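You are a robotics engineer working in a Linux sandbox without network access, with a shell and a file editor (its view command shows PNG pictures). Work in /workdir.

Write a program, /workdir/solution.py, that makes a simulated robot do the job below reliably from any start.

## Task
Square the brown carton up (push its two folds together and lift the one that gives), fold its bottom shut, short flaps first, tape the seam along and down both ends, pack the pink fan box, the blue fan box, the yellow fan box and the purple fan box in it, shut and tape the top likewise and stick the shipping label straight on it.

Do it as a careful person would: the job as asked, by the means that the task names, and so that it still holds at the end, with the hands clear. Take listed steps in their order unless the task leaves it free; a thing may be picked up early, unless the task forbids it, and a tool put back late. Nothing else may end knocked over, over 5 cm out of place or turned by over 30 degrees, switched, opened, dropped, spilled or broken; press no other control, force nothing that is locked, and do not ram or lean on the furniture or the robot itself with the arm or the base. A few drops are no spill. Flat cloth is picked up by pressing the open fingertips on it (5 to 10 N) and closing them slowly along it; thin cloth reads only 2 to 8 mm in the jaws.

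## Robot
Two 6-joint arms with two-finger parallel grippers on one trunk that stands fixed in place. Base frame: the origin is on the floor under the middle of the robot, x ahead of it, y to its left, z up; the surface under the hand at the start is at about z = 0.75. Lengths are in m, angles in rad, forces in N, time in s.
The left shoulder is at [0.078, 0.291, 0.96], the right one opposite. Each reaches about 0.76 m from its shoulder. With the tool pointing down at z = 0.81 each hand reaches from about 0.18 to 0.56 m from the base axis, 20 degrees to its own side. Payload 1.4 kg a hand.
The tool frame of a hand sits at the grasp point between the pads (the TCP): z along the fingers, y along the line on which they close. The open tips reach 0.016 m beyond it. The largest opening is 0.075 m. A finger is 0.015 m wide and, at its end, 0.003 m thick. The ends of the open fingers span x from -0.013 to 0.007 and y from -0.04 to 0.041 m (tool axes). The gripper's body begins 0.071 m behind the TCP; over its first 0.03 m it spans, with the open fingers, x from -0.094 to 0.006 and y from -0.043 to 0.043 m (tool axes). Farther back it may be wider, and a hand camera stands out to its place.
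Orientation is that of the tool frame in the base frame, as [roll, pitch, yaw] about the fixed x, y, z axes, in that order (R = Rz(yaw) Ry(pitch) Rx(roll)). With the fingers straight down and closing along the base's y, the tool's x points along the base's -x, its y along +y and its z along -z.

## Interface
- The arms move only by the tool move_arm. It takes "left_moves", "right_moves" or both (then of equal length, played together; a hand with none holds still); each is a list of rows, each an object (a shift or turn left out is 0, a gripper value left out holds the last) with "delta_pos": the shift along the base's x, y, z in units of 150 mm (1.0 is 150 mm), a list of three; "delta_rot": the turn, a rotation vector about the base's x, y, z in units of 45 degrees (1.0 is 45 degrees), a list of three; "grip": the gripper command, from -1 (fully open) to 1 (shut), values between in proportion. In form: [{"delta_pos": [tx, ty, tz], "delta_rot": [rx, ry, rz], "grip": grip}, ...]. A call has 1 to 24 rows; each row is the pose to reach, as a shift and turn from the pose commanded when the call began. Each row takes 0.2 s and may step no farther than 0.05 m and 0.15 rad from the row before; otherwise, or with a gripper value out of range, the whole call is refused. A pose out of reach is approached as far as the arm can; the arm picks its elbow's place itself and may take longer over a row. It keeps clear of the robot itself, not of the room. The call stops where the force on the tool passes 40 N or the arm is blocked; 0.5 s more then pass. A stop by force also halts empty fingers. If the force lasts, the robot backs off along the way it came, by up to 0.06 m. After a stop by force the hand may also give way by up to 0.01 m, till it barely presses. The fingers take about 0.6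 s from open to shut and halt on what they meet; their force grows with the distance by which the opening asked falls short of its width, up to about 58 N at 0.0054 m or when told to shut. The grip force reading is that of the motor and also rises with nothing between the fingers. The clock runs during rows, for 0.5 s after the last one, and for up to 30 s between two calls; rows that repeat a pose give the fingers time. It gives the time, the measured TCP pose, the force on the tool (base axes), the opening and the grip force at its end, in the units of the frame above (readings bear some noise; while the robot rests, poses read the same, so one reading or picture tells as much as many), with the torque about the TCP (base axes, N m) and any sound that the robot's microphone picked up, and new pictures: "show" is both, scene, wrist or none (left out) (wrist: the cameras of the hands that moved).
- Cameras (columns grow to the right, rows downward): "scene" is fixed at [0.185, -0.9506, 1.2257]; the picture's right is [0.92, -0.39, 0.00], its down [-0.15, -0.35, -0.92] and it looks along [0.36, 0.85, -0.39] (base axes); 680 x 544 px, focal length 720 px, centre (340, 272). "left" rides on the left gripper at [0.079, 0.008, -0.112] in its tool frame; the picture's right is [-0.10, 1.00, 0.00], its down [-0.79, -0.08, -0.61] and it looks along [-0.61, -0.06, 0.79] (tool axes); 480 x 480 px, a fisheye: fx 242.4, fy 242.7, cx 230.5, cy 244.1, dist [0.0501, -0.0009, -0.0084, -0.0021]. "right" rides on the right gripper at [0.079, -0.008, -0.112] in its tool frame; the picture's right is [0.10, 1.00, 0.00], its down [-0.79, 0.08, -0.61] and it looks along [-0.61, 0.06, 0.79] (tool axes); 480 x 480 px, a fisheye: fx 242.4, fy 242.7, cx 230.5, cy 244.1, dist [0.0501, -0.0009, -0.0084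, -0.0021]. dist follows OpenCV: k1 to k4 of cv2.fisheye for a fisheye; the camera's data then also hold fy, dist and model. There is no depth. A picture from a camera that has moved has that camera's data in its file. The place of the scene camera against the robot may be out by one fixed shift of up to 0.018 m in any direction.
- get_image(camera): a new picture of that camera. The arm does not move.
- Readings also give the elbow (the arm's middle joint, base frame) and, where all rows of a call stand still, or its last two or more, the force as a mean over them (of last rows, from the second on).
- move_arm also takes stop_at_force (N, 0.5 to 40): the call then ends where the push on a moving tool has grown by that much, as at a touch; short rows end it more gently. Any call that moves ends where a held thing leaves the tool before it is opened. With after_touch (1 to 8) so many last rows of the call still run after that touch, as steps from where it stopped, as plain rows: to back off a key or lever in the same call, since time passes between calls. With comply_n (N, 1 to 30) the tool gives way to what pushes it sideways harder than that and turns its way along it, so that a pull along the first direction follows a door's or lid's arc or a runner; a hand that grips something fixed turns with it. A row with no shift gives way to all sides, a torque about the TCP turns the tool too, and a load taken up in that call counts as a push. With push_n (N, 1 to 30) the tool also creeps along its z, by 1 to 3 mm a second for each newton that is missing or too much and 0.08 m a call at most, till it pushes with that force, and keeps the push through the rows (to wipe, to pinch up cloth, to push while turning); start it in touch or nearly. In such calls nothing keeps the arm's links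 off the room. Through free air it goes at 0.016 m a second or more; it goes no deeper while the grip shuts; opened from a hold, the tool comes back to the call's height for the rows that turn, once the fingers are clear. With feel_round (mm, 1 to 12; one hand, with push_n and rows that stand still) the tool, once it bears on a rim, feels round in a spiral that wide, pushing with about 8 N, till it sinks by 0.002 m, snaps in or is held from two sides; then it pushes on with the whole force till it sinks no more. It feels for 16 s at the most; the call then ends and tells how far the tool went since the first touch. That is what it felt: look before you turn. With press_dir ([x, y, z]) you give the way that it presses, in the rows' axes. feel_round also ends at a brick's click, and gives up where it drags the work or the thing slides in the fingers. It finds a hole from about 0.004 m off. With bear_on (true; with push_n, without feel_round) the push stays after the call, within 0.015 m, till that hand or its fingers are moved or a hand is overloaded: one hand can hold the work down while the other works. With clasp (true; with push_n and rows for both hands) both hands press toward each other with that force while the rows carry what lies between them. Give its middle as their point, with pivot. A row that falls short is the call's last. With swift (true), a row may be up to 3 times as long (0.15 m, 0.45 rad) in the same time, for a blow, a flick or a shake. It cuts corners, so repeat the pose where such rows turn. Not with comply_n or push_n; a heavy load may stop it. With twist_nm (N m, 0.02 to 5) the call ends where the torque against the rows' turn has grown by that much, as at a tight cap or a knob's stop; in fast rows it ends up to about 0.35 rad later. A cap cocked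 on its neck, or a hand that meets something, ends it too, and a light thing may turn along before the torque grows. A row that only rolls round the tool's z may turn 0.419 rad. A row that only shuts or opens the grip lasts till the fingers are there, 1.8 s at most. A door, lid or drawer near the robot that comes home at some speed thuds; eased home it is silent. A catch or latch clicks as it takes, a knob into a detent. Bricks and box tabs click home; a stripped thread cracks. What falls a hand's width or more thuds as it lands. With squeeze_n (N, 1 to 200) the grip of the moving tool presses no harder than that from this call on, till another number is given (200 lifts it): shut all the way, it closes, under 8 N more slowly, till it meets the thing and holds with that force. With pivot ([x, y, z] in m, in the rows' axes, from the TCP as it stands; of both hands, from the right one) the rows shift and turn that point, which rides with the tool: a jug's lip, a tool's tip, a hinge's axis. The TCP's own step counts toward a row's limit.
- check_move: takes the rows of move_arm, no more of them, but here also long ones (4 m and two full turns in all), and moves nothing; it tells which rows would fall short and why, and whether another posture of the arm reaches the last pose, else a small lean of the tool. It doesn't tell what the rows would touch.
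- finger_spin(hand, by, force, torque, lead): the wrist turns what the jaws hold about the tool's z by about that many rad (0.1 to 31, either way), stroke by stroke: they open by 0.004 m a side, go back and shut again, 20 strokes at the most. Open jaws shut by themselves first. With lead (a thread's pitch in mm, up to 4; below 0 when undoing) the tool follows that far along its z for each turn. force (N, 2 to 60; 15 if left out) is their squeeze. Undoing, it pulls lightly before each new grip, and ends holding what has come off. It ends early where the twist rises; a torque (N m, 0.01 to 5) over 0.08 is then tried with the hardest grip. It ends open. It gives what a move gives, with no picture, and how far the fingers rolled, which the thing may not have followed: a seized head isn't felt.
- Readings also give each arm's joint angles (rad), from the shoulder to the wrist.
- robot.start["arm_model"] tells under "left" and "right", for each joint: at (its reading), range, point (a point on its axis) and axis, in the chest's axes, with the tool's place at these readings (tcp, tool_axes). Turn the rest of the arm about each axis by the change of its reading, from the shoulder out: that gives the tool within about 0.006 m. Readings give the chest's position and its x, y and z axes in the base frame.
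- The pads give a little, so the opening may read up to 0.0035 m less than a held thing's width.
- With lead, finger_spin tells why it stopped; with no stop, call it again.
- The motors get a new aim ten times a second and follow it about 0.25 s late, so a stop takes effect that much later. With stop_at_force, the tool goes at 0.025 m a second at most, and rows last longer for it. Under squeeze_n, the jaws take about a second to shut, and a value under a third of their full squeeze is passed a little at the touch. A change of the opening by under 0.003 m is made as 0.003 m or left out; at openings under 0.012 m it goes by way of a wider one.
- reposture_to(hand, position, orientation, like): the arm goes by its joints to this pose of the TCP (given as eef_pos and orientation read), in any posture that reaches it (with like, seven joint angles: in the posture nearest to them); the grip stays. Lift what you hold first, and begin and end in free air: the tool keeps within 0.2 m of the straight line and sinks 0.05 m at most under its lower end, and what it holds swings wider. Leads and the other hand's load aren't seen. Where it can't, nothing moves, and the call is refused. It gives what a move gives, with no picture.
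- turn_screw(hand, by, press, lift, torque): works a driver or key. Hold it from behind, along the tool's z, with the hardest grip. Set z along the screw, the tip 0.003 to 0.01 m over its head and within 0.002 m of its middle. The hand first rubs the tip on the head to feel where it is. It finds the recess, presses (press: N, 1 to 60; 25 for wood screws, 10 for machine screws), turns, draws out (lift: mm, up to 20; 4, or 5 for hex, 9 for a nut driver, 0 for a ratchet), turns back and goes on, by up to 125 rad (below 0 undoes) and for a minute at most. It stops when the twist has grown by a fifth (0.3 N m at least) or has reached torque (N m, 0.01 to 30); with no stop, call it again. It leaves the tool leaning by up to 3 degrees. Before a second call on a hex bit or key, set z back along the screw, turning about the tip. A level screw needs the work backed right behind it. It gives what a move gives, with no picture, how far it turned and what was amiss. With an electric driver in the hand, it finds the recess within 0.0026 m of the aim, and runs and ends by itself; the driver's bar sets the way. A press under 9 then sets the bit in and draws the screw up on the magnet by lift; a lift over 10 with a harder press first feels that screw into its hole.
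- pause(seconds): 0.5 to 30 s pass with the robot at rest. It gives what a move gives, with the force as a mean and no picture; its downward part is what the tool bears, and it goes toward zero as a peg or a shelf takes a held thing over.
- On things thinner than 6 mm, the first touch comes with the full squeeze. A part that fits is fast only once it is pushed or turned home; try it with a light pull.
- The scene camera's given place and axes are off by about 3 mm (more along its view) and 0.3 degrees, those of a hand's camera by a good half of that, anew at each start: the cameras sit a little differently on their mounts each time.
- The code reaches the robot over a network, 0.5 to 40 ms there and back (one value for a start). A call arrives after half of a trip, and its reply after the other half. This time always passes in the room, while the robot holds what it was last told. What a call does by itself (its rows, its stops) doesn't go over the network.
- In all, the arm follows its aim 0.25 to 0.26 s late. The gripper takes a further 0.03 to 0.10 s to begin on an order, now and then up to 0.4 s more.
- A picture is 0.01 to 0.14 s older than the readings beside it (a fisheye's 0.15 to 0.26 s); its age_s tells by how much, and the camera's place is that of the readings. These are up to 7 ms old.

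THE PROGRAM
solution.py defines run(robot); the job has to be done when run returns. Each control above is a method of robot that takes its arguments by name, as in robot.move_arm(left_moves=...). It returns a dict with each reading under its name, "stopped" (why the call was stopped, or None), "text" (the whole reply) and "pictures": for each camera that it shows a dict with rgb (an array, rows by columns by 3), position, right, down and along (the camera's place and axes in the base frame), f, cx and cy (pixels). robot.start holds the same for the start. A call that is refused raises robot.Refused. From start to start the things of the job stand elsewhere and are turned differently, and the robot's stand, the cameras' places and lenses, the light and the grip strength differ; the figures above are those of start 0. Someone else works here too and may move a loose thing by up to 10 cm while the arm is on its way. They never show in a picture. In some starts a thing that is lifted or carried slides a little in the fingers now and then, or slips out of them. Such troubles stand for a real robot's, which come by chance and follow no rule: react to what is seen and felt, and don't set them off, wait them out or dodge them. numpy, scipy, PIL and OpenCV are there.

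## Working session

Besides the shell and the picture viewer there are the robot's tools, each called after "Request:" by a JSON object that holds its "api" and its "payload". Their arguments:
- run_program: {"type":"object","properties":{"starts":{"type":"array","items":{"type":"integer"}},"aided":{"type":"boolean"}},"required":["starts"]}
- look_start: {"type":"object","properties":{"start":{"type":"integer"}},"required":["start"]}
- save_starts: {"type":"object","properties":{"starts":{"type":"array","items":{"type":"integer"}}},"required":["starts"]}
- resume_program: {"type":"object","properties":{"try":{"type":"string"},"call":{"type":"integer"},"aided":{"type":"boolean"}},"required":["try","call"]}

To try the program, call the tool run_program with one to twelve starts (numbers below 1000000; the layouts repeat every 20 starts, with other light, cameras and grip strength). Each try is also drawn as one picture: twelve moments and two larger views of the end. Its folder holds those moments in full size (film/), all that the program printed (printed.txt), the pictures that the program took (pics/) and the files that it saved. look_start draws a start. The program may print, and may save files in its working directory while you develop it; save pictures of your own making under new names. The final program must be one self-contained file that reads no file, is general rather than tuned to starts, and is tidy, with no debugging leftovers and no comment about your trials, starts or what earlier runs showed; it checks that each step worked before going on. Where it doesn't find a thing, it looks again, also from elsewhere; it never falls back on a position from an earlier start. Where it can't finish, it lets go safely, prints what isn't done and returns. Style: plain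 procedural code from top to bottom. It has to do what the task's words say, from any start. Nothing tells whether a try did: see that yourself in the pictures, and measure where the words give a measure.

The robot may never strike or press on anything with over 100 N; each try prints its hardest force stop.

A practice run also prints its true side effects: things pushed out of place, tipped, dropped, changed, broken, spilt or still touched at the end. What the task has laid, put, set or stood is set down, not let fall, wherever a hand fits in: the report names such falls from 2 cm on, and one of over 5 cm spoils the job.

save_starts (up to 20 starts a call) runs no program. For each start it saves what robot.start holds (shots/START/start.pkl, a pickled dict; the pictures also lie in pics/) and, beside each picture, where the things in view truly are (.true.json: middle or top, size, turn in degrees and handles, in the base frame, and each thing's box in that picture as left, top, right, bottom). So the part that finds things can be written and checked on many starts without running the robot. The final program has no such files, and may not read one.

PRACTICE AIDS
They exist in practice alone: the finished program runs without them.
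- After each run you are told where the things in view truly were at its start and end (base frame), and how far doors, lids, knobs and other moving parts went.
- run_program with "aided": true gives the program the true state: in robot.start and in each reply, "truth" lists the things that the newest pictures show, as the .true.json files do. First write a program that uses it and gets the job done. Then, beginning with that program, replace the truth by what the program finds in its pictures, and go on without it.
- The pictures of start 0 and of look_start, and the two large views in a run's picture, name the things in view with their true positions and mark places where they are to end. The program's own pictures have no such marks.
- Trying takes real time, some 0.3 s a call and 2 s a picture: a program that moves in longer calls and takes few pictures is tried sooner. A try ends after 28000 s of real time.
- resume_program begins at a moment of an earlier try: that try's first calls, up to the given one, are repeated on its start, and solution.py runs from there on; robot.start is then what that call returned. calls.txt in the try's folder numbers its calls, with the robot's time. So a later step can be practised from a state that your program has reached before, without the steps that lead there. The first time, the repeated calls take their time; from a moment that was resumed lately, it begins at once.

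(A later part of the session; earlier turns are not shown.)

```bash
cd /workdir; python3 -c "
import json
for s in range(20):
    print('---',s)
    seen={}
    for c in ['scene','left','right']:
        d=json.load(open(f'shots/{s}/pics/000_{c}.true.json'))
        for t in d['things']:
            t.pop('box',None)
            seen.setdefault(t['name'],t)
    for n,t in seen.items():
        if s==0 or ('flap' not in n and 'wall' not in n): print(t)
"
python3 -c "
from PIL import Image
W=Image.new('RGB',(680*3,544*2))
for k in range(4):
    for i in range(6):
        s=k*6+i
        if s<20: W.paste(Image.open(f'shots/{s}/pics/000_scene.png'),(680*(i%3),544*(i//3)))
    W.save(f'pics/m{k}.png')
"
```

```text
--- 0
{'name': 'brown carton', 'centre': [0.32, -0.072, 0.752], 'size': [0.24, 0.101, 0.004], 'yaw': -89.0, 'tilt': 0, 'foot_top_z': [0.75, 0.753]}
{'name': 'pink fan box', 'centre': [0.319, 0.108, 0.77], 'size': [0.125, 0.05, 0.04], 'yaw': -3.0, 'tilt': 0, 'foot_top_z': [0.75, 0.79]}
{'name': 'brown carton inside', 'top': [0.275, -0.072, 0.838], 'size': [0.228, 0.158], 'yaw': -89.0}
{'name': 'blue fan box', 'centre': [0.286, 0.208, 0.77], 'size': [0.125, 0.05, 0.04], 'yaw': -5.0, 'tilt': 0, 'foot_top_z': [0.75, 0.79]}
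{'name': 'yellow fan box', 'centre': [0.575, 0.018, 0.77], 'size': [0.125, 0.05, 0.04], 'yaw': 71.0, 'tilt': 0, 'foot_top_z': [0.75, 0.79]}
{'name': 'purple fan box', 'centre': [0.529, 0.16, 0.77], 'size': [0.125, 0.05, 0.04], 'yaw': 161.0, 'tilt': 0, 'foot_top_z': [0.75, 0.79]}
{'name': 'shipping label', 'centre': [0.677, -0.366, 0.825], 'size': [0.076, 0.114, 0.0], 'yaw': -119.0, 'tilt': 0, 'foot_top_z': [0.824, 0.826]}
{'name': 'brown carton back wall', 'centre': [0.321, -0.242, 0.762], 'moves': 'turns', 'axis': [-1.0, -0.01, 0.0], 'pivot': [0.322, -0.362, 0.76], 'now': 178.0, 'shut_open': [90.0, 0.0]}
{'name': 'brown carton left wall', 'centre': [0.319, -0.037, 0.759], 'moves': 'turns', 'axis': [-1.0, -0.01, 0.0], 'pivot': [0.32, -0.122, 0.76], 'now': 2.0, 'shut_open': [90.0, 0.0]}
{'name': 'brown carton back bottom flap', 'centre': [0.227, -0.243, 0.762], 'handles': [[0.193, -0.282, 0.762]], 'moves': 'turns', 'axis': [0.01, -1.0, 0.0], 'pivot': [0.271, -0.242, 0.762], 'now': 0.0, 'shut_open': [90.0, 0.0]}
{'name': 'brown carton front bottom flap', 'centre': [0.226, -0.073, 0.752], 'handles': [[0.191, -0.034, 0.752]], 'moves': 'turns', 'axis': [-0.01, 1.0, 0.0], 'pivot': [0.269, -0.072, 0.752], 'now': 0.0, 'shut_open': [90.0, 0.0]}
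{'name': 'brown carton left bottom flap', 'centre': [0.229, -0.038, 0.759], 'handles': [[0.195, -0.065, 0.76]], 'moves': 'turns', 'axis': [0.01, -1.0, 0.03], 'pivot': [0.272, -0.037, 0.759], 'now': 0.0, 'shut_open': [90.0, 0.0]}
{'name': 'brown carton right wall', 'centre': [0.322, -0.277, 0.755], 'moves': 'turns', 'axis': [-1.0, -0.01, 0.0], 'pivot': [0.321, -0.192, 0.753], 'now': 2.0, 'shut_open': [90.0, 0.0]}
{'name': 'brown carton back top flap', 'centre': [0.415, -0.241, 0.762], 'handles': [[0.45, -0.24, 0.762]], 'moves': 'turns', 'axis': [-0.01, 1.0, 0.0], 'pivot': [0.372, -0.241, 0.762], 'now': 0.0, 'shut_open': [90.0, 0.0]}
{'name': 'brown carton front top flap', 'centre': [0.413, -0.071, 0.752], 'handles': [[0.448, -0.071, 0.752]], 'moves': 'turns', 'axis': [0.01, -1.0, 0.0], 'pivot': [0.37, -0.071, 0.752], 'now': 0.0, 'shut_open': [90.0, 0.0]}
{'name': 'brown carton left top flap', 'centre': [0.409, -0.036, 0.759], 'handles': [[0.444, -0.035, 0.759]], 'moves': 'turns', 'axis': [-0.01, 1.0, -0.03], 'pivot': [0.366, -0.036, 0.759], 'now': 0.0, 'shut_open': [90.0, 0.0]}
--- 1
{'name': 'brown carton', 'centre': [0.325, -0.045, 0.752], 'size': [0.24, 0.101, 0.004], 'yaw': -90.0, 'tilt': 0, 'foot_top_z': [0.75, 0.753]}
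{'name': 'pink fan box', 'centre': [0.378, 0.146, 0.77], 'size': [0.125, 0.05, 0.04], 'yaw': 169.0, 'tilt': 0, 'foot_top_z': [0.75, 0.79]}
{'name': 'brown carton inside', 'top': [0.28, -0.045, 0.838], 'size': [0.228, 0.158], 'yaw': -90.0}
{'name': 'blue fan box', 'centre': [0.258, 0.155, 0.77], 'size': [0.125, 0.05, 0.04], 'yaw': -100.0, 'tilt': 0, 'foot_top_z': [0.75, 0.79]}
{'name': 'yellow fan box', 'centre': [0.549, 0.119, 0.77], 'size': [0.125, 0.05, 0.04], 'yaw': 55.0, 'tilt': 0, 'foot_top_z': [0.75, 0.79]}
{'name': 'purple fan box', 'centre': [0.445, 0.235, 0.77], 'size': [0.125, 0.05, 0.04], 'yaw': 3.0, 'tilt': 0, 'foot_top_z': [0.75, 0.79]}
{'name': 'shipping label', 'centre': [0.58, -0.33, 0.825], 'size': [0.076, 0.114, 0.0], 'yaw': -90.0, 'tilt': 0, 'foot_top_z': [0.824, 0.826]}
{'name': 'red tape gun', 'centre': [0.359, -0.476, 0.779], 'size': [0.307, 0.125, 0.058], 'yaw': 10.0, 'tilt': 0, 'foot_top_z': [0.75, 0.808], 'handles': [[0.27, -0.509, 0.779]]}
--- 2
{'name': 'brown carton', 'centre': [0.31, -0.072, 0.752], 'size': [0.24, 0.101, 0.004], 'yaw': -82.0, 'tilt': 0, 'foot_top_z': [0.75, 0.753]}
{'name': 'pink fan box', 'centre': [0.347, 0.12, 0.77], 'size': [0.125, 0.05, 0.04], 'yaw': 3.0, 'tilt': 0, 'foot_top_z': [0.75, 0.79]}
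{'name': 'brown carton inside', 'top': [0.266, -0.078, 0.838], 'size': [0.228, 0.158], 'yaw': -82.0}
{'name': 'blue fan box', 'centre': [0.339, 0.217, 0.77], 'size': [0.125, 0.05, 0.04], 'yaw': 24.0, 'tilt': 0, 'foot_top_z': [0.75, 0.79]}
{'name': 'yellow fan box', 'centre': [0.508, 0.211, 0.77], 'size': [0.125, 0.05, 0.04], 'yaw': -56.0, 'tilt': 0, 'foot_top_z': [0.75, 0.79]}
{'name': 'purple fan box', 'centre': [0.611, 0.206, 0.77], 'size': [0.125, 0.05, 0.04], 'yaw': -84.0, 'tilt': 0, 'foot_top_z': [0.75, 0.79]}
{'name': 'shipping label', 'centre': [0.587, -0.285, 0.825], 'size': [0.076, 0.114, 0.0], 'yaw': -85.0, 'tilt': 0, 'foot_top_z': [0.824, 0.826]}
--- 3
{'name': 'brown carton', 'centre': [0.302, -0.025, 0.752], 'size': [0.24, 0.101, 0.004], 'yaw': -81.0, 'tilt': 0, 'foot_top_z': [0.75, 0.753]}
{'name': 'pink fan box', 'centre': [0.255, 0.201, 0.77], 'size': [0.125, 0.05, 0.04], 'yaw': -3.0, 'tilt': 0, 'foot_top_z': [0.75, 0.79]}
{'name': 'brown carton inside', 'top': [0.258, -0.032, 0.838], 'size': [0.228, 0.158], 'yaw': -81.0}
{'name': 'blue fan box', 'centre': [0.261, 0.283, 0.77], 'size': [0.125, 0.05, 0.04], 'yaw': -5.0, 'tilt': 0, 'foot_top_z': [0.75, 0.79]}
{'name': 'yellow fan box', 'centre': [0.488, 0.164, 0.77], 'size': [0.125, 0.05, 0.04], 'yaw': -15.0, 'tilt': 0, 'foot_top_z': [0.75, 0.79]}
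{'name': 'purple fan box', 'centre': [0.53, 0.025, 0.77], 'size': [0.125, 0.05, 0.04], 'yaw': -88.0, 'tilt': 0, 'foot_top_z': [0.75, 0.79]}
{'name': 'shipping label', 'centre': [0.54, -0.253, 0.825], 'size': [0.076, 0.114, 0.0], 'yaw': -91.0, 'tilt': 0, 'foot_top_z': [0.824, 0.826]}
--- 4
{'name': 'brown carton', 'centre': [0.428, 0.013, 0.752], 'size': [0.24, 0.101, 0.004], 'yaw': -91.0, 'tilt': 0, 'foot_top_z': [0.75, 0.753]}
{'name': 'pink fan box', 'centre': [0.398, 0.213, 0.77], 'size': [0.125, 0.05, 0.04], 'yaw': 1.0, 'tilt': 0, 'foot_top_z': [0.75, 0.79]}
{'name': 'brown carton inside', 'top': [0.384, 0.014, 0.838], 'size': [0.228, 0.158], 'yaw': -91.0}
{'name': 'blue fan box', 'centre': [0.551, 0.199, 0.77], 'size': [0.125, 0.05, 0.04], 'yaw': 1.0, 'tilt': 0, 'foot_top_z': [0.75, 0.79]}
{'name': 'yellow fan box', 'centre': [0.678, 0.098, 0.77], 'size': [0.125, 0.05, 0.04], 'yaw': -98.0, 'tilt': 0, 'foot_top_z': [0.75, 0.79]}
{'name': 'purple fan box', 'centre': [0.611, 0.278, 0.77], 'size': [0.125, 0.05, 0.04], 'yaw': 176.0, 'tilt': 0, 'foot_top_z': [0.75, 0.79]}
{'name': 'shipping label', 'centre': [0.774, -0.289, 0.825], 'size': [0.076, 0.114, 0.0], 'yaw': -117.0, 'tilt': 0, 'foot_top_z': [0.824, 0.826]}
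--- 5
{'name': 'brown carton', 'centre': [0.377, -0.137, 0.752], 'size': [0.24, 0.101, 0.004], 'yaw': -82.0, 'tilt': 0, 'foot_top_z': [0.75, 0.753]}
{'name': 'pink fan box', 'centre': [0.515, 0.05, 0.77], 'size': [0.125, 0.05, 0.04], 'yaw': 14.0, 'tilt': 0, 'foot_top_z': [0.75, 0.79]}
{'name': 'brown carton inside', 'top': [0.333, -0.143, 0.838], 'size': [0.228, 0.158], 'yaw': -82.0}
{'name': 'blue fan box', 'centre': [0.485, 0.15, 0.77], 'size': [0.125, 0.05, 0.04], 'yaw': -15.0, 'tilt': 0, 'foot_top_z': [0.75, 0.79]}
{'name': 'yellow fan box', 'centre': [0.674, 0.089, 0.77], 'size': [0.125, 0.05, 0.04], 'yaw': -117.0, 'tilt': 0, 'foot_top_z': [0.75, 0.79]}
{'name': 'purple fan box', 'centre': [0.677, -0.098, 0.77], 'size': [0.125, 0.05, 0.04], 'yaw': 100.0, 'tilt': 0, 'foot_top_z': [0.75, 0.79]}
{'name': 'shipping label', 'centre': [0.783, -0.406, 0.825], 'size': [0.076, 0.114, 0.0], 'yaw': -110.0, 'tilt': 0, 'foot_top_z': [0.824, 0.826]}
--- 6
{'name': 'brown carton', 'centre': [0.337, -0.079, 0.752], 'size': [0.24, 0.101, 0.004], 'yaw': -85.0, 'tilt': 0, 'foot_top_z': [0.75, 0.753]}
{'name': 'pink fan box', 'centre': [0.331, 0.144, 0.77], 'size': [0.125, 0.05, 0.04], 'yaw': -5.0, 'tilt': 0, 'foot_top_z': [0.75, 0.79]}
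{'name': 'brown carton inside', 'top': [0.292, -0.082, 0.838], 'size': [0.228, 0.158], 'yaw': -85.0}
{'name': 'blue fan box', 'centre': [0.328, 0.228, 0.77], 'size': [0.125, 0.05, 0.04], 'yaw': -10.0, 'tilt': 0, 'foot_top_z': [0.75, 0.79]}
{'name': 'yellow fan box', 'centre': [0.494, 0.122, 0.77], 'size': [0.125, 0.05, 0.04], 'yaw': -5.0, 'tilt': 0, 'foot_top_z': [0.75, 0.79]}
{'name': 'purple fan box', 'centre': [0.477, 0.219, 0.77], 'size': [0.125, 0.05, 0.04], 'yaw': -3.0, 'tilt': 0, 'foot_top_z': [0.75, 0.79]}
{'name': 'shipping label', 'centre': [0.64, -0.327, 0.825], 'size': [0.076, 0.114, 0.0], 'yaw': -85.0, 'tilt': 0, 'foot_top_z': [0.824, 0.826]}
{'name': 'red tape gun', 'centre': [0.398, -0.455, 0.779], 'size': [0.307, 0.125, 0.058], 'yaw': 17.0, 'tilt': 0, 'foot_top_z': [0.75, 0.808], 'handles': [[0.314, -0.499, 0.779]]}
--- 7
{'name': 'brown carton', 'centre': [0.376, -0.057, 0.752], 'size': [0.24, 0.101, 0.004], 'yaw': -81.0, 'tilt': 0, 'foot_top_z': [0.75, 0.753]}
{'name': 'pink fan box', 'centre': [0.393, 0.149, 0.77], 'size': [0.125, 0.05, 0.04], 'yaw': 171.0, 'tilt': 0, 'foot_top_z': [0.75, 0.79]}
{'name': 'brown carton inside', 'top': [0.332, -0.064, 0.838], 'size': [0.228, 0.158], 'yaw': -81.0}
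{'name': 'blue fan box', 'centre': [0.352, 0.269, 0.77], 'size': [0.125, 0.05, 0.04], 'yaw': 172.0, 'tilt': 0, 'foot_top_z': [0.75, 0.79]}
{'name': 'yellow fan box', 'centre': [0.578, 0.168, 0.77], 'size': [0.125, 0.05, 0.04], 'yaw': -1.0, 'tilt': 0, 'foot_top_z': [0.75, 0.79]}
{'name': 'purple fan box', 'centre': [0.614, -0.007, 0.77], 'size': [0.125, 0.05, 0.04], 'yaw': -91.0, 'tilt': 0, 'foot_top_z': [0.75, 0.79]}
{'name': 'shipping label', 'centre': [0.702, -0.299, 0.825], 'size': [0.076, 0.114, 0.0], 'yaw': -86.0, 'tilt': 0, 'foot_top_z': [0.824, 0.826]}
--- 8
{'name': 'brown carton', 'centre': [0.349, -0.012, 0.752], 'size': [0.24, 0.101, 0.004], 'yaw': -78.0, 'tilt': 0, 'foot_top_z': [0.75, 0.753]}
{'name': 'pink fan box', 'centre': [0.429, 0.197, 0.77], 'size': [0.125, 0.05, 0.04], 'yaw': -18.0, 'tilt': 0, 'foot_top_z': [0.75, 0.79]}
{'name': 'brown carton inside', 'top': [0.305, -0.022, 0.838], 'size': [0.228, 0.158], 'yaw': -78.0}
{'name': 'blue fan box', 'centre': [0.363, 0.296, 0.77], 'size': [0.125, 0.05, 0.04], 'yaw': -176.0, 'tilt': 0, 'foot_top_z': [0.75, 0.79]}
{'name': 'yellow fan box', 'centre': [0.627, 0.143, 0.77], 'size': [0.125, 0.05, 0.04], 'yaw': -168.0, 'tilt': 0, 'foot_top_z': [0.75, 0.79]}
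{'name': 'purple fan box', 'centre': [0.585, 0.262, 0.77], 'size': [0.125, 0.05, 0.04], 'yaw': 5.0, 'tilt': 0, 'foot_top_z': [0.75, 0.79]}
{'name': 'shipping label', 'centre': [0.737, -0.292, 0.825], 'size': [0.076, 0.114, 0.0], 'yaw': -122.0, 'tilt': 0, 'foot_top_z': [0.824, 0.826]}
{'name': 'red tape gun', 'centre': [0.465, -0.471, 0.779], 'size': [0.307, 0.125, 0.058], 'yaw': 2.0, 'tilt': 0, 'foot_top_z': [0.75, 0.808], 'handles': [[0.372, -0.491, 0.779]]}
--- 9
{'name': 'brown carton', 'centre': [0.34, -0.085, 0.752], 'size': [0.24, 0.101, 0.004], 'yaw': -68.0, 'tilt': 0, 'foot_top_z': [0.75, 0.753]}
{'name': 'pink fan box', 'centre': [0.429, 0.137, 0.77], 'size': [0.125, 0.05, 0.04], 'yaw': 171.0, 'tilt': 0, 'foot_top_z': [0.75, 0.79]}
{'name': 'brown carton inside', 'top': [0.299, -0.102, 0.838], 'size': [0.228, 0.158], 'yaw': -68.0}
{'name': 'blue fan box', 'centre': [0.276, 0.166, 0.77], 'size': [0.125, 0.05, 0.04], 'yaw': -23.0, 'tilt': 0, 'foot_top_z': [0.75, 0.79]}
{'name': 'yellow fan box', 'centre': [0.56, 0.081, 0.77], 'size': [0.125, 0.05, 0.04], 'yaw': -71.0, 'tilt': 0, 'foot_top_z': [0.75, 0.79]}
{'name': 'purple fan box', 'centre': [0.553, 0.249, 0.77], 'size': [0.125, 0.05, 0.04], 'yaw': -45.0, 'tilt': 0, 'foot_top_z': [0.75, 0.79]}
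{'name': 'shipping label', 'centre': [0.68, -0.322, 0.825], 'size': [0.076, 0.114, 0.0], 'yaw': -119.0, 'tilt': 0, 'foot_top_z': [0.824, 0.826]}
--- 10
{'name': 'brown carton', 'centre': [0.421, -0.031, 0.752], 'size': [0.24, 0.101, 0.004], 'yaw': -96.0, 'tilt': 0, 'foot_top_z': [0.75, 0.753]}
{'name': 'pink fan box', 'centre': [0.337, 0.195, 0.77], 'size': [0.125, 0.05, 0.04], 'yaw': 4.0, 'tilt': 0, 'foot_top_z': [0.75, 0.79]}
{'name': 'brown carton inside', 'top': [0.376, -0.027, 0.838], 'size': [0.228, 0.158], 'yaw': -96.0}
{'name': 'blue fan box', 'centre': [0.51, 0.236, 0.77], 'size': [0.125, 0.05, 0.04], 'yaw': 23.0, 'tilt': 0, 'foot_top_z': [0.75, 0.79]}
{'name': 'yellow fan box', 'centre': [0.634, 0.054, 0.77], 'size': [0.125, 0.05, 0.04], 'yaw': -28.0, 'tilt': 0, 'foot_top_z': [0.75, 0.79]}
{'name': 'purple fan box', 'centre': [0.65, 0.192, 0.77], 'size': [0.125, 0.05, 0.04], 'yaw': 79.0, 'tilt': 0, 'foot_top_z': [0.75, 0.79]}
{'name': 'shipping label', 'centre': [0.716, -0.307, 0.825], 'size': [0.076, 0.114, 0.0], 'yaw': -120.0, 'tilt': 0, 'foot_top_z': [0.824, 0.826]}
--- 11
{'name': 'brown carton', 'centre': [0.409, 0.025, 0.752], 'size': [0.24, 0.101, 0.004], 'yaw': -57.0, 'tilt': 0, 'foot_top_z': [0.75, 0.753]}
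{'name': 'pink fan box', 'centre': [0.342, 0.241, 0.77], 'size': [0.125, 0.05, 0.04], 'yaw': 30.0, 'tilt': 0, 'foot_top_z': [0.75, 0.79]}
{'name': 'brown carton inside', 'top': [0.371, 0.001, 0.838], 'size': [0.228, 0.158], 'yaw': -57.0}
{'name': 'blue fan box', 'centre': [0.366, 0.363, 0.77], 'size': [0.125, 0.05, 0.04], 'yaw': -3.0, 'tilt': 0, 'foot_top_z': [0.75, 0.79]}
{'name': 'yellow fan box', 'centre': [0.632, 0.202, 0.77], 'size': [0.125, 0.05, 0.04], 'yaw': -143.0, 'tilt': 0, 'foot_top_z': [0.75, 0.79]}
{'name': 'purple fan box', 'centre': [0.509, 0.319, 0.77], 'size': [0.125, 0.05, 0.04], 'yaw': 3.0, 'tilt': 0, 'foot_top_z': [0.75, 0.79]}
{'name': 'shipping label', 'centre': [0.743, -0.209, 0.825], 'size': [0.076, 0.114, 0.0], 'yaw': -74.0, 'tilt': 0, 'foot_top_z': [0.824, 0.826]}
{'name': 'red tape gun', 'centre': [0.468, -0.391, 0.779], 'size': [0.307, 0.125, 0.058], 'yaw': 24.0, 'tilt': 0, 'foot_top_z': [0.75, 0.808], 'handles': [[0.389, -0.444, 0.779]]}
--- 12
{'name': 'brown carton', 'centre': [0.317, -0.084, 0.752], 'size': [0.24, 0.101, 0.004], 'yaw': -86.0, 'tilt': 0, 'foot_top_z': [0.75, 0.753]}
{'name': 'pink fan box', 'centre': [0.533, 0.001, 0.77], 'size': [0.125, 0.05, 0.04], 'yaw': -136.0, 'tilt': 0, 'foot_top_z': [0.75, 0.79]}
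{'name': 'brown carton inside', 'top': [0.273, -0.087, 0.838], 'size': [0.228, 0.158], 'yaw': -86.0}
{'name': 'blue fan box', 'centre': [0.269, 0.178, 0.77], 'size': [0.125, 0.05, 0.04], 'yaw': -11.0, 'tilt': 0, 'foot_top_z': [0.75, 0.79]}
{'name': 'yellow fan box', 'centre': [0.519, -0.176, 0.77], 'size': [0.125, 0.05, 0.04], 'yaw': 111.0, 'tilt': 0, 'foot_top_z': [0.75, 0.79]}
{'name': 'purple fan box', 'centre': [0.45, 0.177, 0.77], 'size': [0.125, 0.05, 0.04], 'yaw': 40.0, 'tilt': 0, 'foot_top_z': [0.75, 0.79]}
{'name': 'shipping label', 'centre': [0.598, -0.394, 0.825], 'size': [0.076, 0.114, 0.0], 'yaw': -85.0, 'tilt': 0, 'foot_top_z': [0.824, 0.826]}
{'name': 'red tape gun', 'centre': [0.354, -0.534, 0.779], 'size': [0.307, 0.125, 0.058], 'yaw': 22.0, 'tilt': 0, 'foot_top_z': [0.75, 0.808], 'handles': [[0.274, -0.586, 0.779]]}
--- 13
{'name': 'brown carton', 'centre': [0.343, -0.151, 0.752], 'size': [0.24, 0.101, 0.004], 'yaw': -102.0, 'tilt': 0, 'foot_top_z': [0.75, 0.753]}
{'name': 'pink fan box', 'centre': [0.369, 0.044, 0.77], 'size': [0.125, 0.05, 0.04], 'yaw': -9.0, 'tilt': 0, 'foot_top_z': [0.75, 0.79]}
{'name': 'brown carton inside', 'top': [0.299, -0.142, 0.838], 'size': [0.228, 0.158], 'yaw': -102.0}
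{'name': 'blue fan box', 'centre': [0.404, 0.143, 0.77], 'size': [0.125, 0.05, 0.04], 'yaw': -7.0, 'tilt': 0, 'foot_top_z': [0.75, 0.79]}
{'name': 'yellow fan box', 'centre': [0.589, -0.082, 0.77], 'size': [0.125, 0.05, 0.04], 'yaw': -64.0, 'tilt': 0, 'foot_top_z': [0.75, 0.79]}
{'name': 'purple fan box', 'centre': [0.556, 0.098, 0.77], 'size': [0.125, 0.05, 0.04], 'yaw': 167.0, 'tilt': 0, 'foot_top_z': [0.75, 0.79]}
{'name': 'shipping label', 'centre': [0.64, -0.422, 0.825], 'size': [0.076, 0.114, 0.0], 'yaw': -95.0, 'tilt': 0, 'foot_top_z': [0.824, 0.826]}
{'name': 'red tape gun', 'centre': [0.407, -0.541, 0.779], 'size': [0.307, 0.125, 0.058], 'yaw': -2.0, 'tilt': 0, 'foot_top_z': [0.75, 0.808], 'handles': [[0.313, -0.555, 0.779]]}
--- 14
{'name': 'brown carton', 'centre': [0.472, -0.019, 0.752], 'size': [0.24, 0.101, 0.004], 'yaw': -83.0, 'tilt': 0, 'foot_top_z': [0.75, 0.753]}
{'name': 'pink fan box', 'centre': [0.435, 0.195, 0.77], 'size': [0.125, 0.05, 0.04], 'yaw': 2.0, 'tilt': 0, 'foot_top_z': [0.75, 0.79]}
{'name': 'brown carton inside', 'top': [0.428, -0.024, 0.838], 'size': [0.228, 0.158], 'yaw': -83.0}
{'name': 'blue fan box', 'centre': [0.435, 0.285, 0.77], 'size': [0.125, 0.05, 0.04], 'yaw': -3.0, 'tilt': 0, 'foot_top_z': [0.75, 0.79]}
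{'name': 'yellow fan box', 'centre': [0.69, 0.085, 0.77], 'size': [0.125, 0.05, 0.04], 'yaw': -109.0, 'tilt': 0, 'foot_top_z': [0.75, 0.79]}
{'name': 'purple fan box', 'centre': [0.594, 0.232, 0.77], 'size': [0.125, 0.05, 0.04], 'yaw': 20.0, 'tilt': 0, 'foot_top_z': [0.75, 0.79]}
{'name': 'shipping label', 'centre': [0.73, -0.28, 0.825], 'size': [0.076, 0.114, 0.0], 'yaw': -90.0, 'tilt': 0, 'foot_top_z': [0.824, 0.826]}
{'name': 'red tape gun', 'centre': [0.509, -0.426, 0.779], 'size': [0.307, 0.125, 0.058], 'yaw': 10.0, 'tilt': 0, 'foot_top_z': [0.75, 0.808], 'handles': [[0.42, -0.459, 0.779]]}
{'name': 'small pink plug', 'centre': [0.375, -0.664, 0.754], 'size': [0.012, 0.008, 0.03], 'yaw': 0.0, 'tilt': 90, 'foot_top_z': [0.75, 0.757]}
{'name': 'small black plug', 'centre': [0.419, -0.664, 0.754], 'size': [0.012, 0.008, 0.03], 'yaw': 0.0, 'tilt': 90, 'foot_top_z': [0.75, 0.757]}
{'name': 'small white plug', 'centre': [0.463, -0.664, 0.754], 'size': [0.012, 0.008, 0.03], 'yaw': 0.0, 'tilt': 90, 'foot_top_z': [0.75, 0.757]}
--- 15
{'name': 'brown carton', 'centre': [0.475, 0.055, 0.752], 'size': [0.24, 0.101, 0.004], 'yaw': -90.0, 'tilt': 0, 'foot_top_z': [0.75, 0.753]}
{'name': 'pink fan box', 'centre': [0.405, 0.237, 0.77], 'size': [0.125, 0.05, 0.04], 'yaw': -152.0, 'tilt': 0, 'foot_top_z': [0.75, 0.79]}
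{'name': 'brown carton inside', 'top': [0.43, 0.055, 0.838], 'size': [0.228, 0.158], 'yaw': -90.0}
{'name': 'blue fan box', 'centre': [0.446, 0.362, 0.77], 'size': [0.125, 0.05, 0.04], 'yaw': 12.0, 'tilt': 0, 'foot_top_z': [0.75, 0.79]}
{'name': 'yellow fan box', 'centre': [0.711, 0.179, 0.77], 'size': [0.125, 0.05, 0.04], 'yaw': 86.0, 'tilt': 0, 'foot_top_z': [0.75, 0.79]}
{'name': 'purple fan box', 'centre': [0.664, 0.316, 0.77], 'size': [0.125, 0.05, 0.04], 'yaw': -2.0, 'tilt': 0, 'foot_top_z': [0.75, 0.79]}
{'name': 'shipping label', 'centre': [0.73, -0.23, 0.825], 'size': [0.076, 0.114, 0.0], 'yaw': -90.0, 'tilt': 0, 'foot_top_z': [0.824, 0.826]}
{'name': 'red tape gun', 'centre': [0.509, -0.376, 0.779], 'size': [0.307, 0.125, 0.058], 'yaw': 10.0, 'tilt': 0, 'foot_top_z': [0.75, 0.808], 'handles': [[0.42, -0.409, 0.779]]}
--- 16
{'name': 'brown carton', 'centre': [0.392, -0.031, 0.752], 'size': [0.24, 0.101, 0.004], 'yaw': -96.0, 'tilt': 0, 'foot_top_z': [0.75, 0.753]}
{'name': 'pink fan box', 'centre': [0.234, 0.123, 0.77], 'size': [0.125, 0.05, 0.04], 'yaw': 5.0, 'tilt': 0, 'foot_top_z': [0.75, 0.79]}
{'name': 'brown carton inside', 'top': [0.348, -0.026, 0.838], 'size': [0.228, 0.158], 'yaw': -96.0}
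{'name': 'blue fan box', 'centre': [0.281, 0.211, 0.77], 'size': [0.125, 0.05, 0.04], 'yaw': 10.0, 'tilt': 0, 'foot_top_z': [0.75, 0.79]}
{'name': 'yellow fan box', 'centre': [0.47, 0.161, 0.77], 'size': [0.125, 0.05, 0.04], 'yaw': -6.0, 'tilt': 0, 'foot_top_z': [0.75, 0.79]}
{'name': 'purple fan box', 'centre': [0.513, 0.243, 0.77], 'size': [0.125, 0.05, 0.04], 'yaw': -8.0, 'tilt': 0, 'foot_top_z': [0.75, 0.79]}
{'name': 'shipping label', 'centre': [0.605, -0.375, 0.825], 'size': [0.076, 0.114, 0.0], 'yaw': -66.0, 'tilt': 0, 'foot_top_z': [0.824, 0.826]}
{'name': 'carton leaflet', 'centre': [0.671, -0.037, 0.883], 'size': [0.42, 0.193, 0.265], 'yaw': -95.0, 'tilt': 0, 'foot_top_z': [0.75, 1.015]}
--- 17
{'name': 'brown carton', 'centre': [0.421, -0.143, 0.752], 'size': [0.24, 0.101, 0.004], 'yaw': -82.0, 'tilt': 0, 'foot_top_z': [0.75, 0.753]}
{'name': 'pink fan box', 'centre': [0.435, 0.083, 0.77], 'size': [0.125, 0.05, 0.04], 'yaw': -5.0, 'tilt': 0, 'foot_top_z': [0.75, 0.79]}
{'name': 'brown carton inside', 'top': [0.377, -0.15, 0.838], 'size': [0.228, 0.158], 'yaw': -82.0}
{'name': 'blue fan box', 'centre': [0.376, 0.214, 0.77], 'size': [0.125, 0.05, 0.04], 'yaw': -5.0, 'tilt': 0, 'foot_top_z': [0.75, 0.79]}
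{'name': 'yellow fan box', 'centre': [0.582, 0.151, 0.77], 'size': [0.125, 0.05, 0.04], 'yaw': 157.0, 'tilt': 0, 'foot_top_z': [0.75, 0.79]}
{'name': 'purple fan box', 'centre': [0.635, -0.125, 0.77], 'size': [0.125, 0.05, 0.04], 'yaw': -67.0, 'tilt': 0, 'foot_top_z': [0.75, 0.79]}
{'name': 'shipping label', 'centre': [0.713, -0.403, 0.825], 'size': [0.076, 0.114, 0.0], 'yaw': -116.0, 'tilt': 0, 'foot_top_z': [0.824, 0.826]}
--- 18
{'name': 'pink fan box', 'centre': [0.441, 0.166, 0.77], 'size': [0.125, 0.05, 0.04], 'yaw': -164.0, 'tilt': 0, 'foot_top_z': [0.75, 0.79]}
{'name': 'brown carton inside', 'top': [0.46, -0.053, 0.838], 'size': [0.228, 0.158], 'yaw': -98.0}
{'name': 'blue fan box', 'centre': [0.393, 0.29, 0.77], 'size': [0.125, 0.05, 0.04], 'yaw': -27.0, 'tilt': 0, 'foot_top_z': [0.75, 0.79]}
{'name': 'yellow fan box', 'centre': [0.643, 0.158, 0.77], 'size': [0.125, 0.05, 0.04], 'yaw': -1.0, 'tilt': 0, 'foot_top_z': [0.75, 0.79]}
{'name': 'purple fan box', 'centre': [0.604, 0.262, 0.77], 'size': [0.125, 0.05, 0.04], 'yaw': -163.0, 'tilt': 0, 'foot_top_z': [0.75, 0.79]}
{'name': 'shipping label', 'centre': [0.75, -0.229, 0.825], 'size': [0.076, 0.114, 0.0], 'yaw': -98.0, 'tilt': 0, 'foot_top_z': [0.824, 0.826]}
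--- 19
{'name': 'pink fan box', 'centre': [0.282, 0.074, 0.77], 'size': [0.125, 0.05, 0.04], 'yaw': 167.0, 'tilt': 0, 'foot_top_z': [0.75, 0.79]}
{'name': 'brown carton inside', 'top': [0.28, -0.095, 0.838], 'size': [0.228, 0.158], 'yaw': -90.0}
{'name': 'blue fan box', 'centre': [0.254, 0.203, 0.77], 'size': [0.125, 0.05, 0.04], 'yaw': 163.0, 'tilt': 0, 'foot_top_z': [0.75, 0.79]}
{'name': 'yellow fan box', 'centre': [0.529, -0.123, 0.77], 'size': [0.125, 0.05, 0.04], 'yaw': 62.0, 'tilt': 0, 'foot_top_z': [0.75, 0.79]}
{'name': 'purple fan box', 'centre': [0.445, 0.185, 0.77], 'size': [0.125, 0.05, 0.04], 'yaw': 3.0, 'tilt': 0, 'foot_top_z': [0.75, 0.79]}
{'name': 'shipping label', 'centre': [0.58, -0.38, 0.825], 'size': [0.076, 0.114, 0.0], 'yaw': -90.0, 'tilt': 0, 'foot_top_z': [0.824, 0.826]}
```

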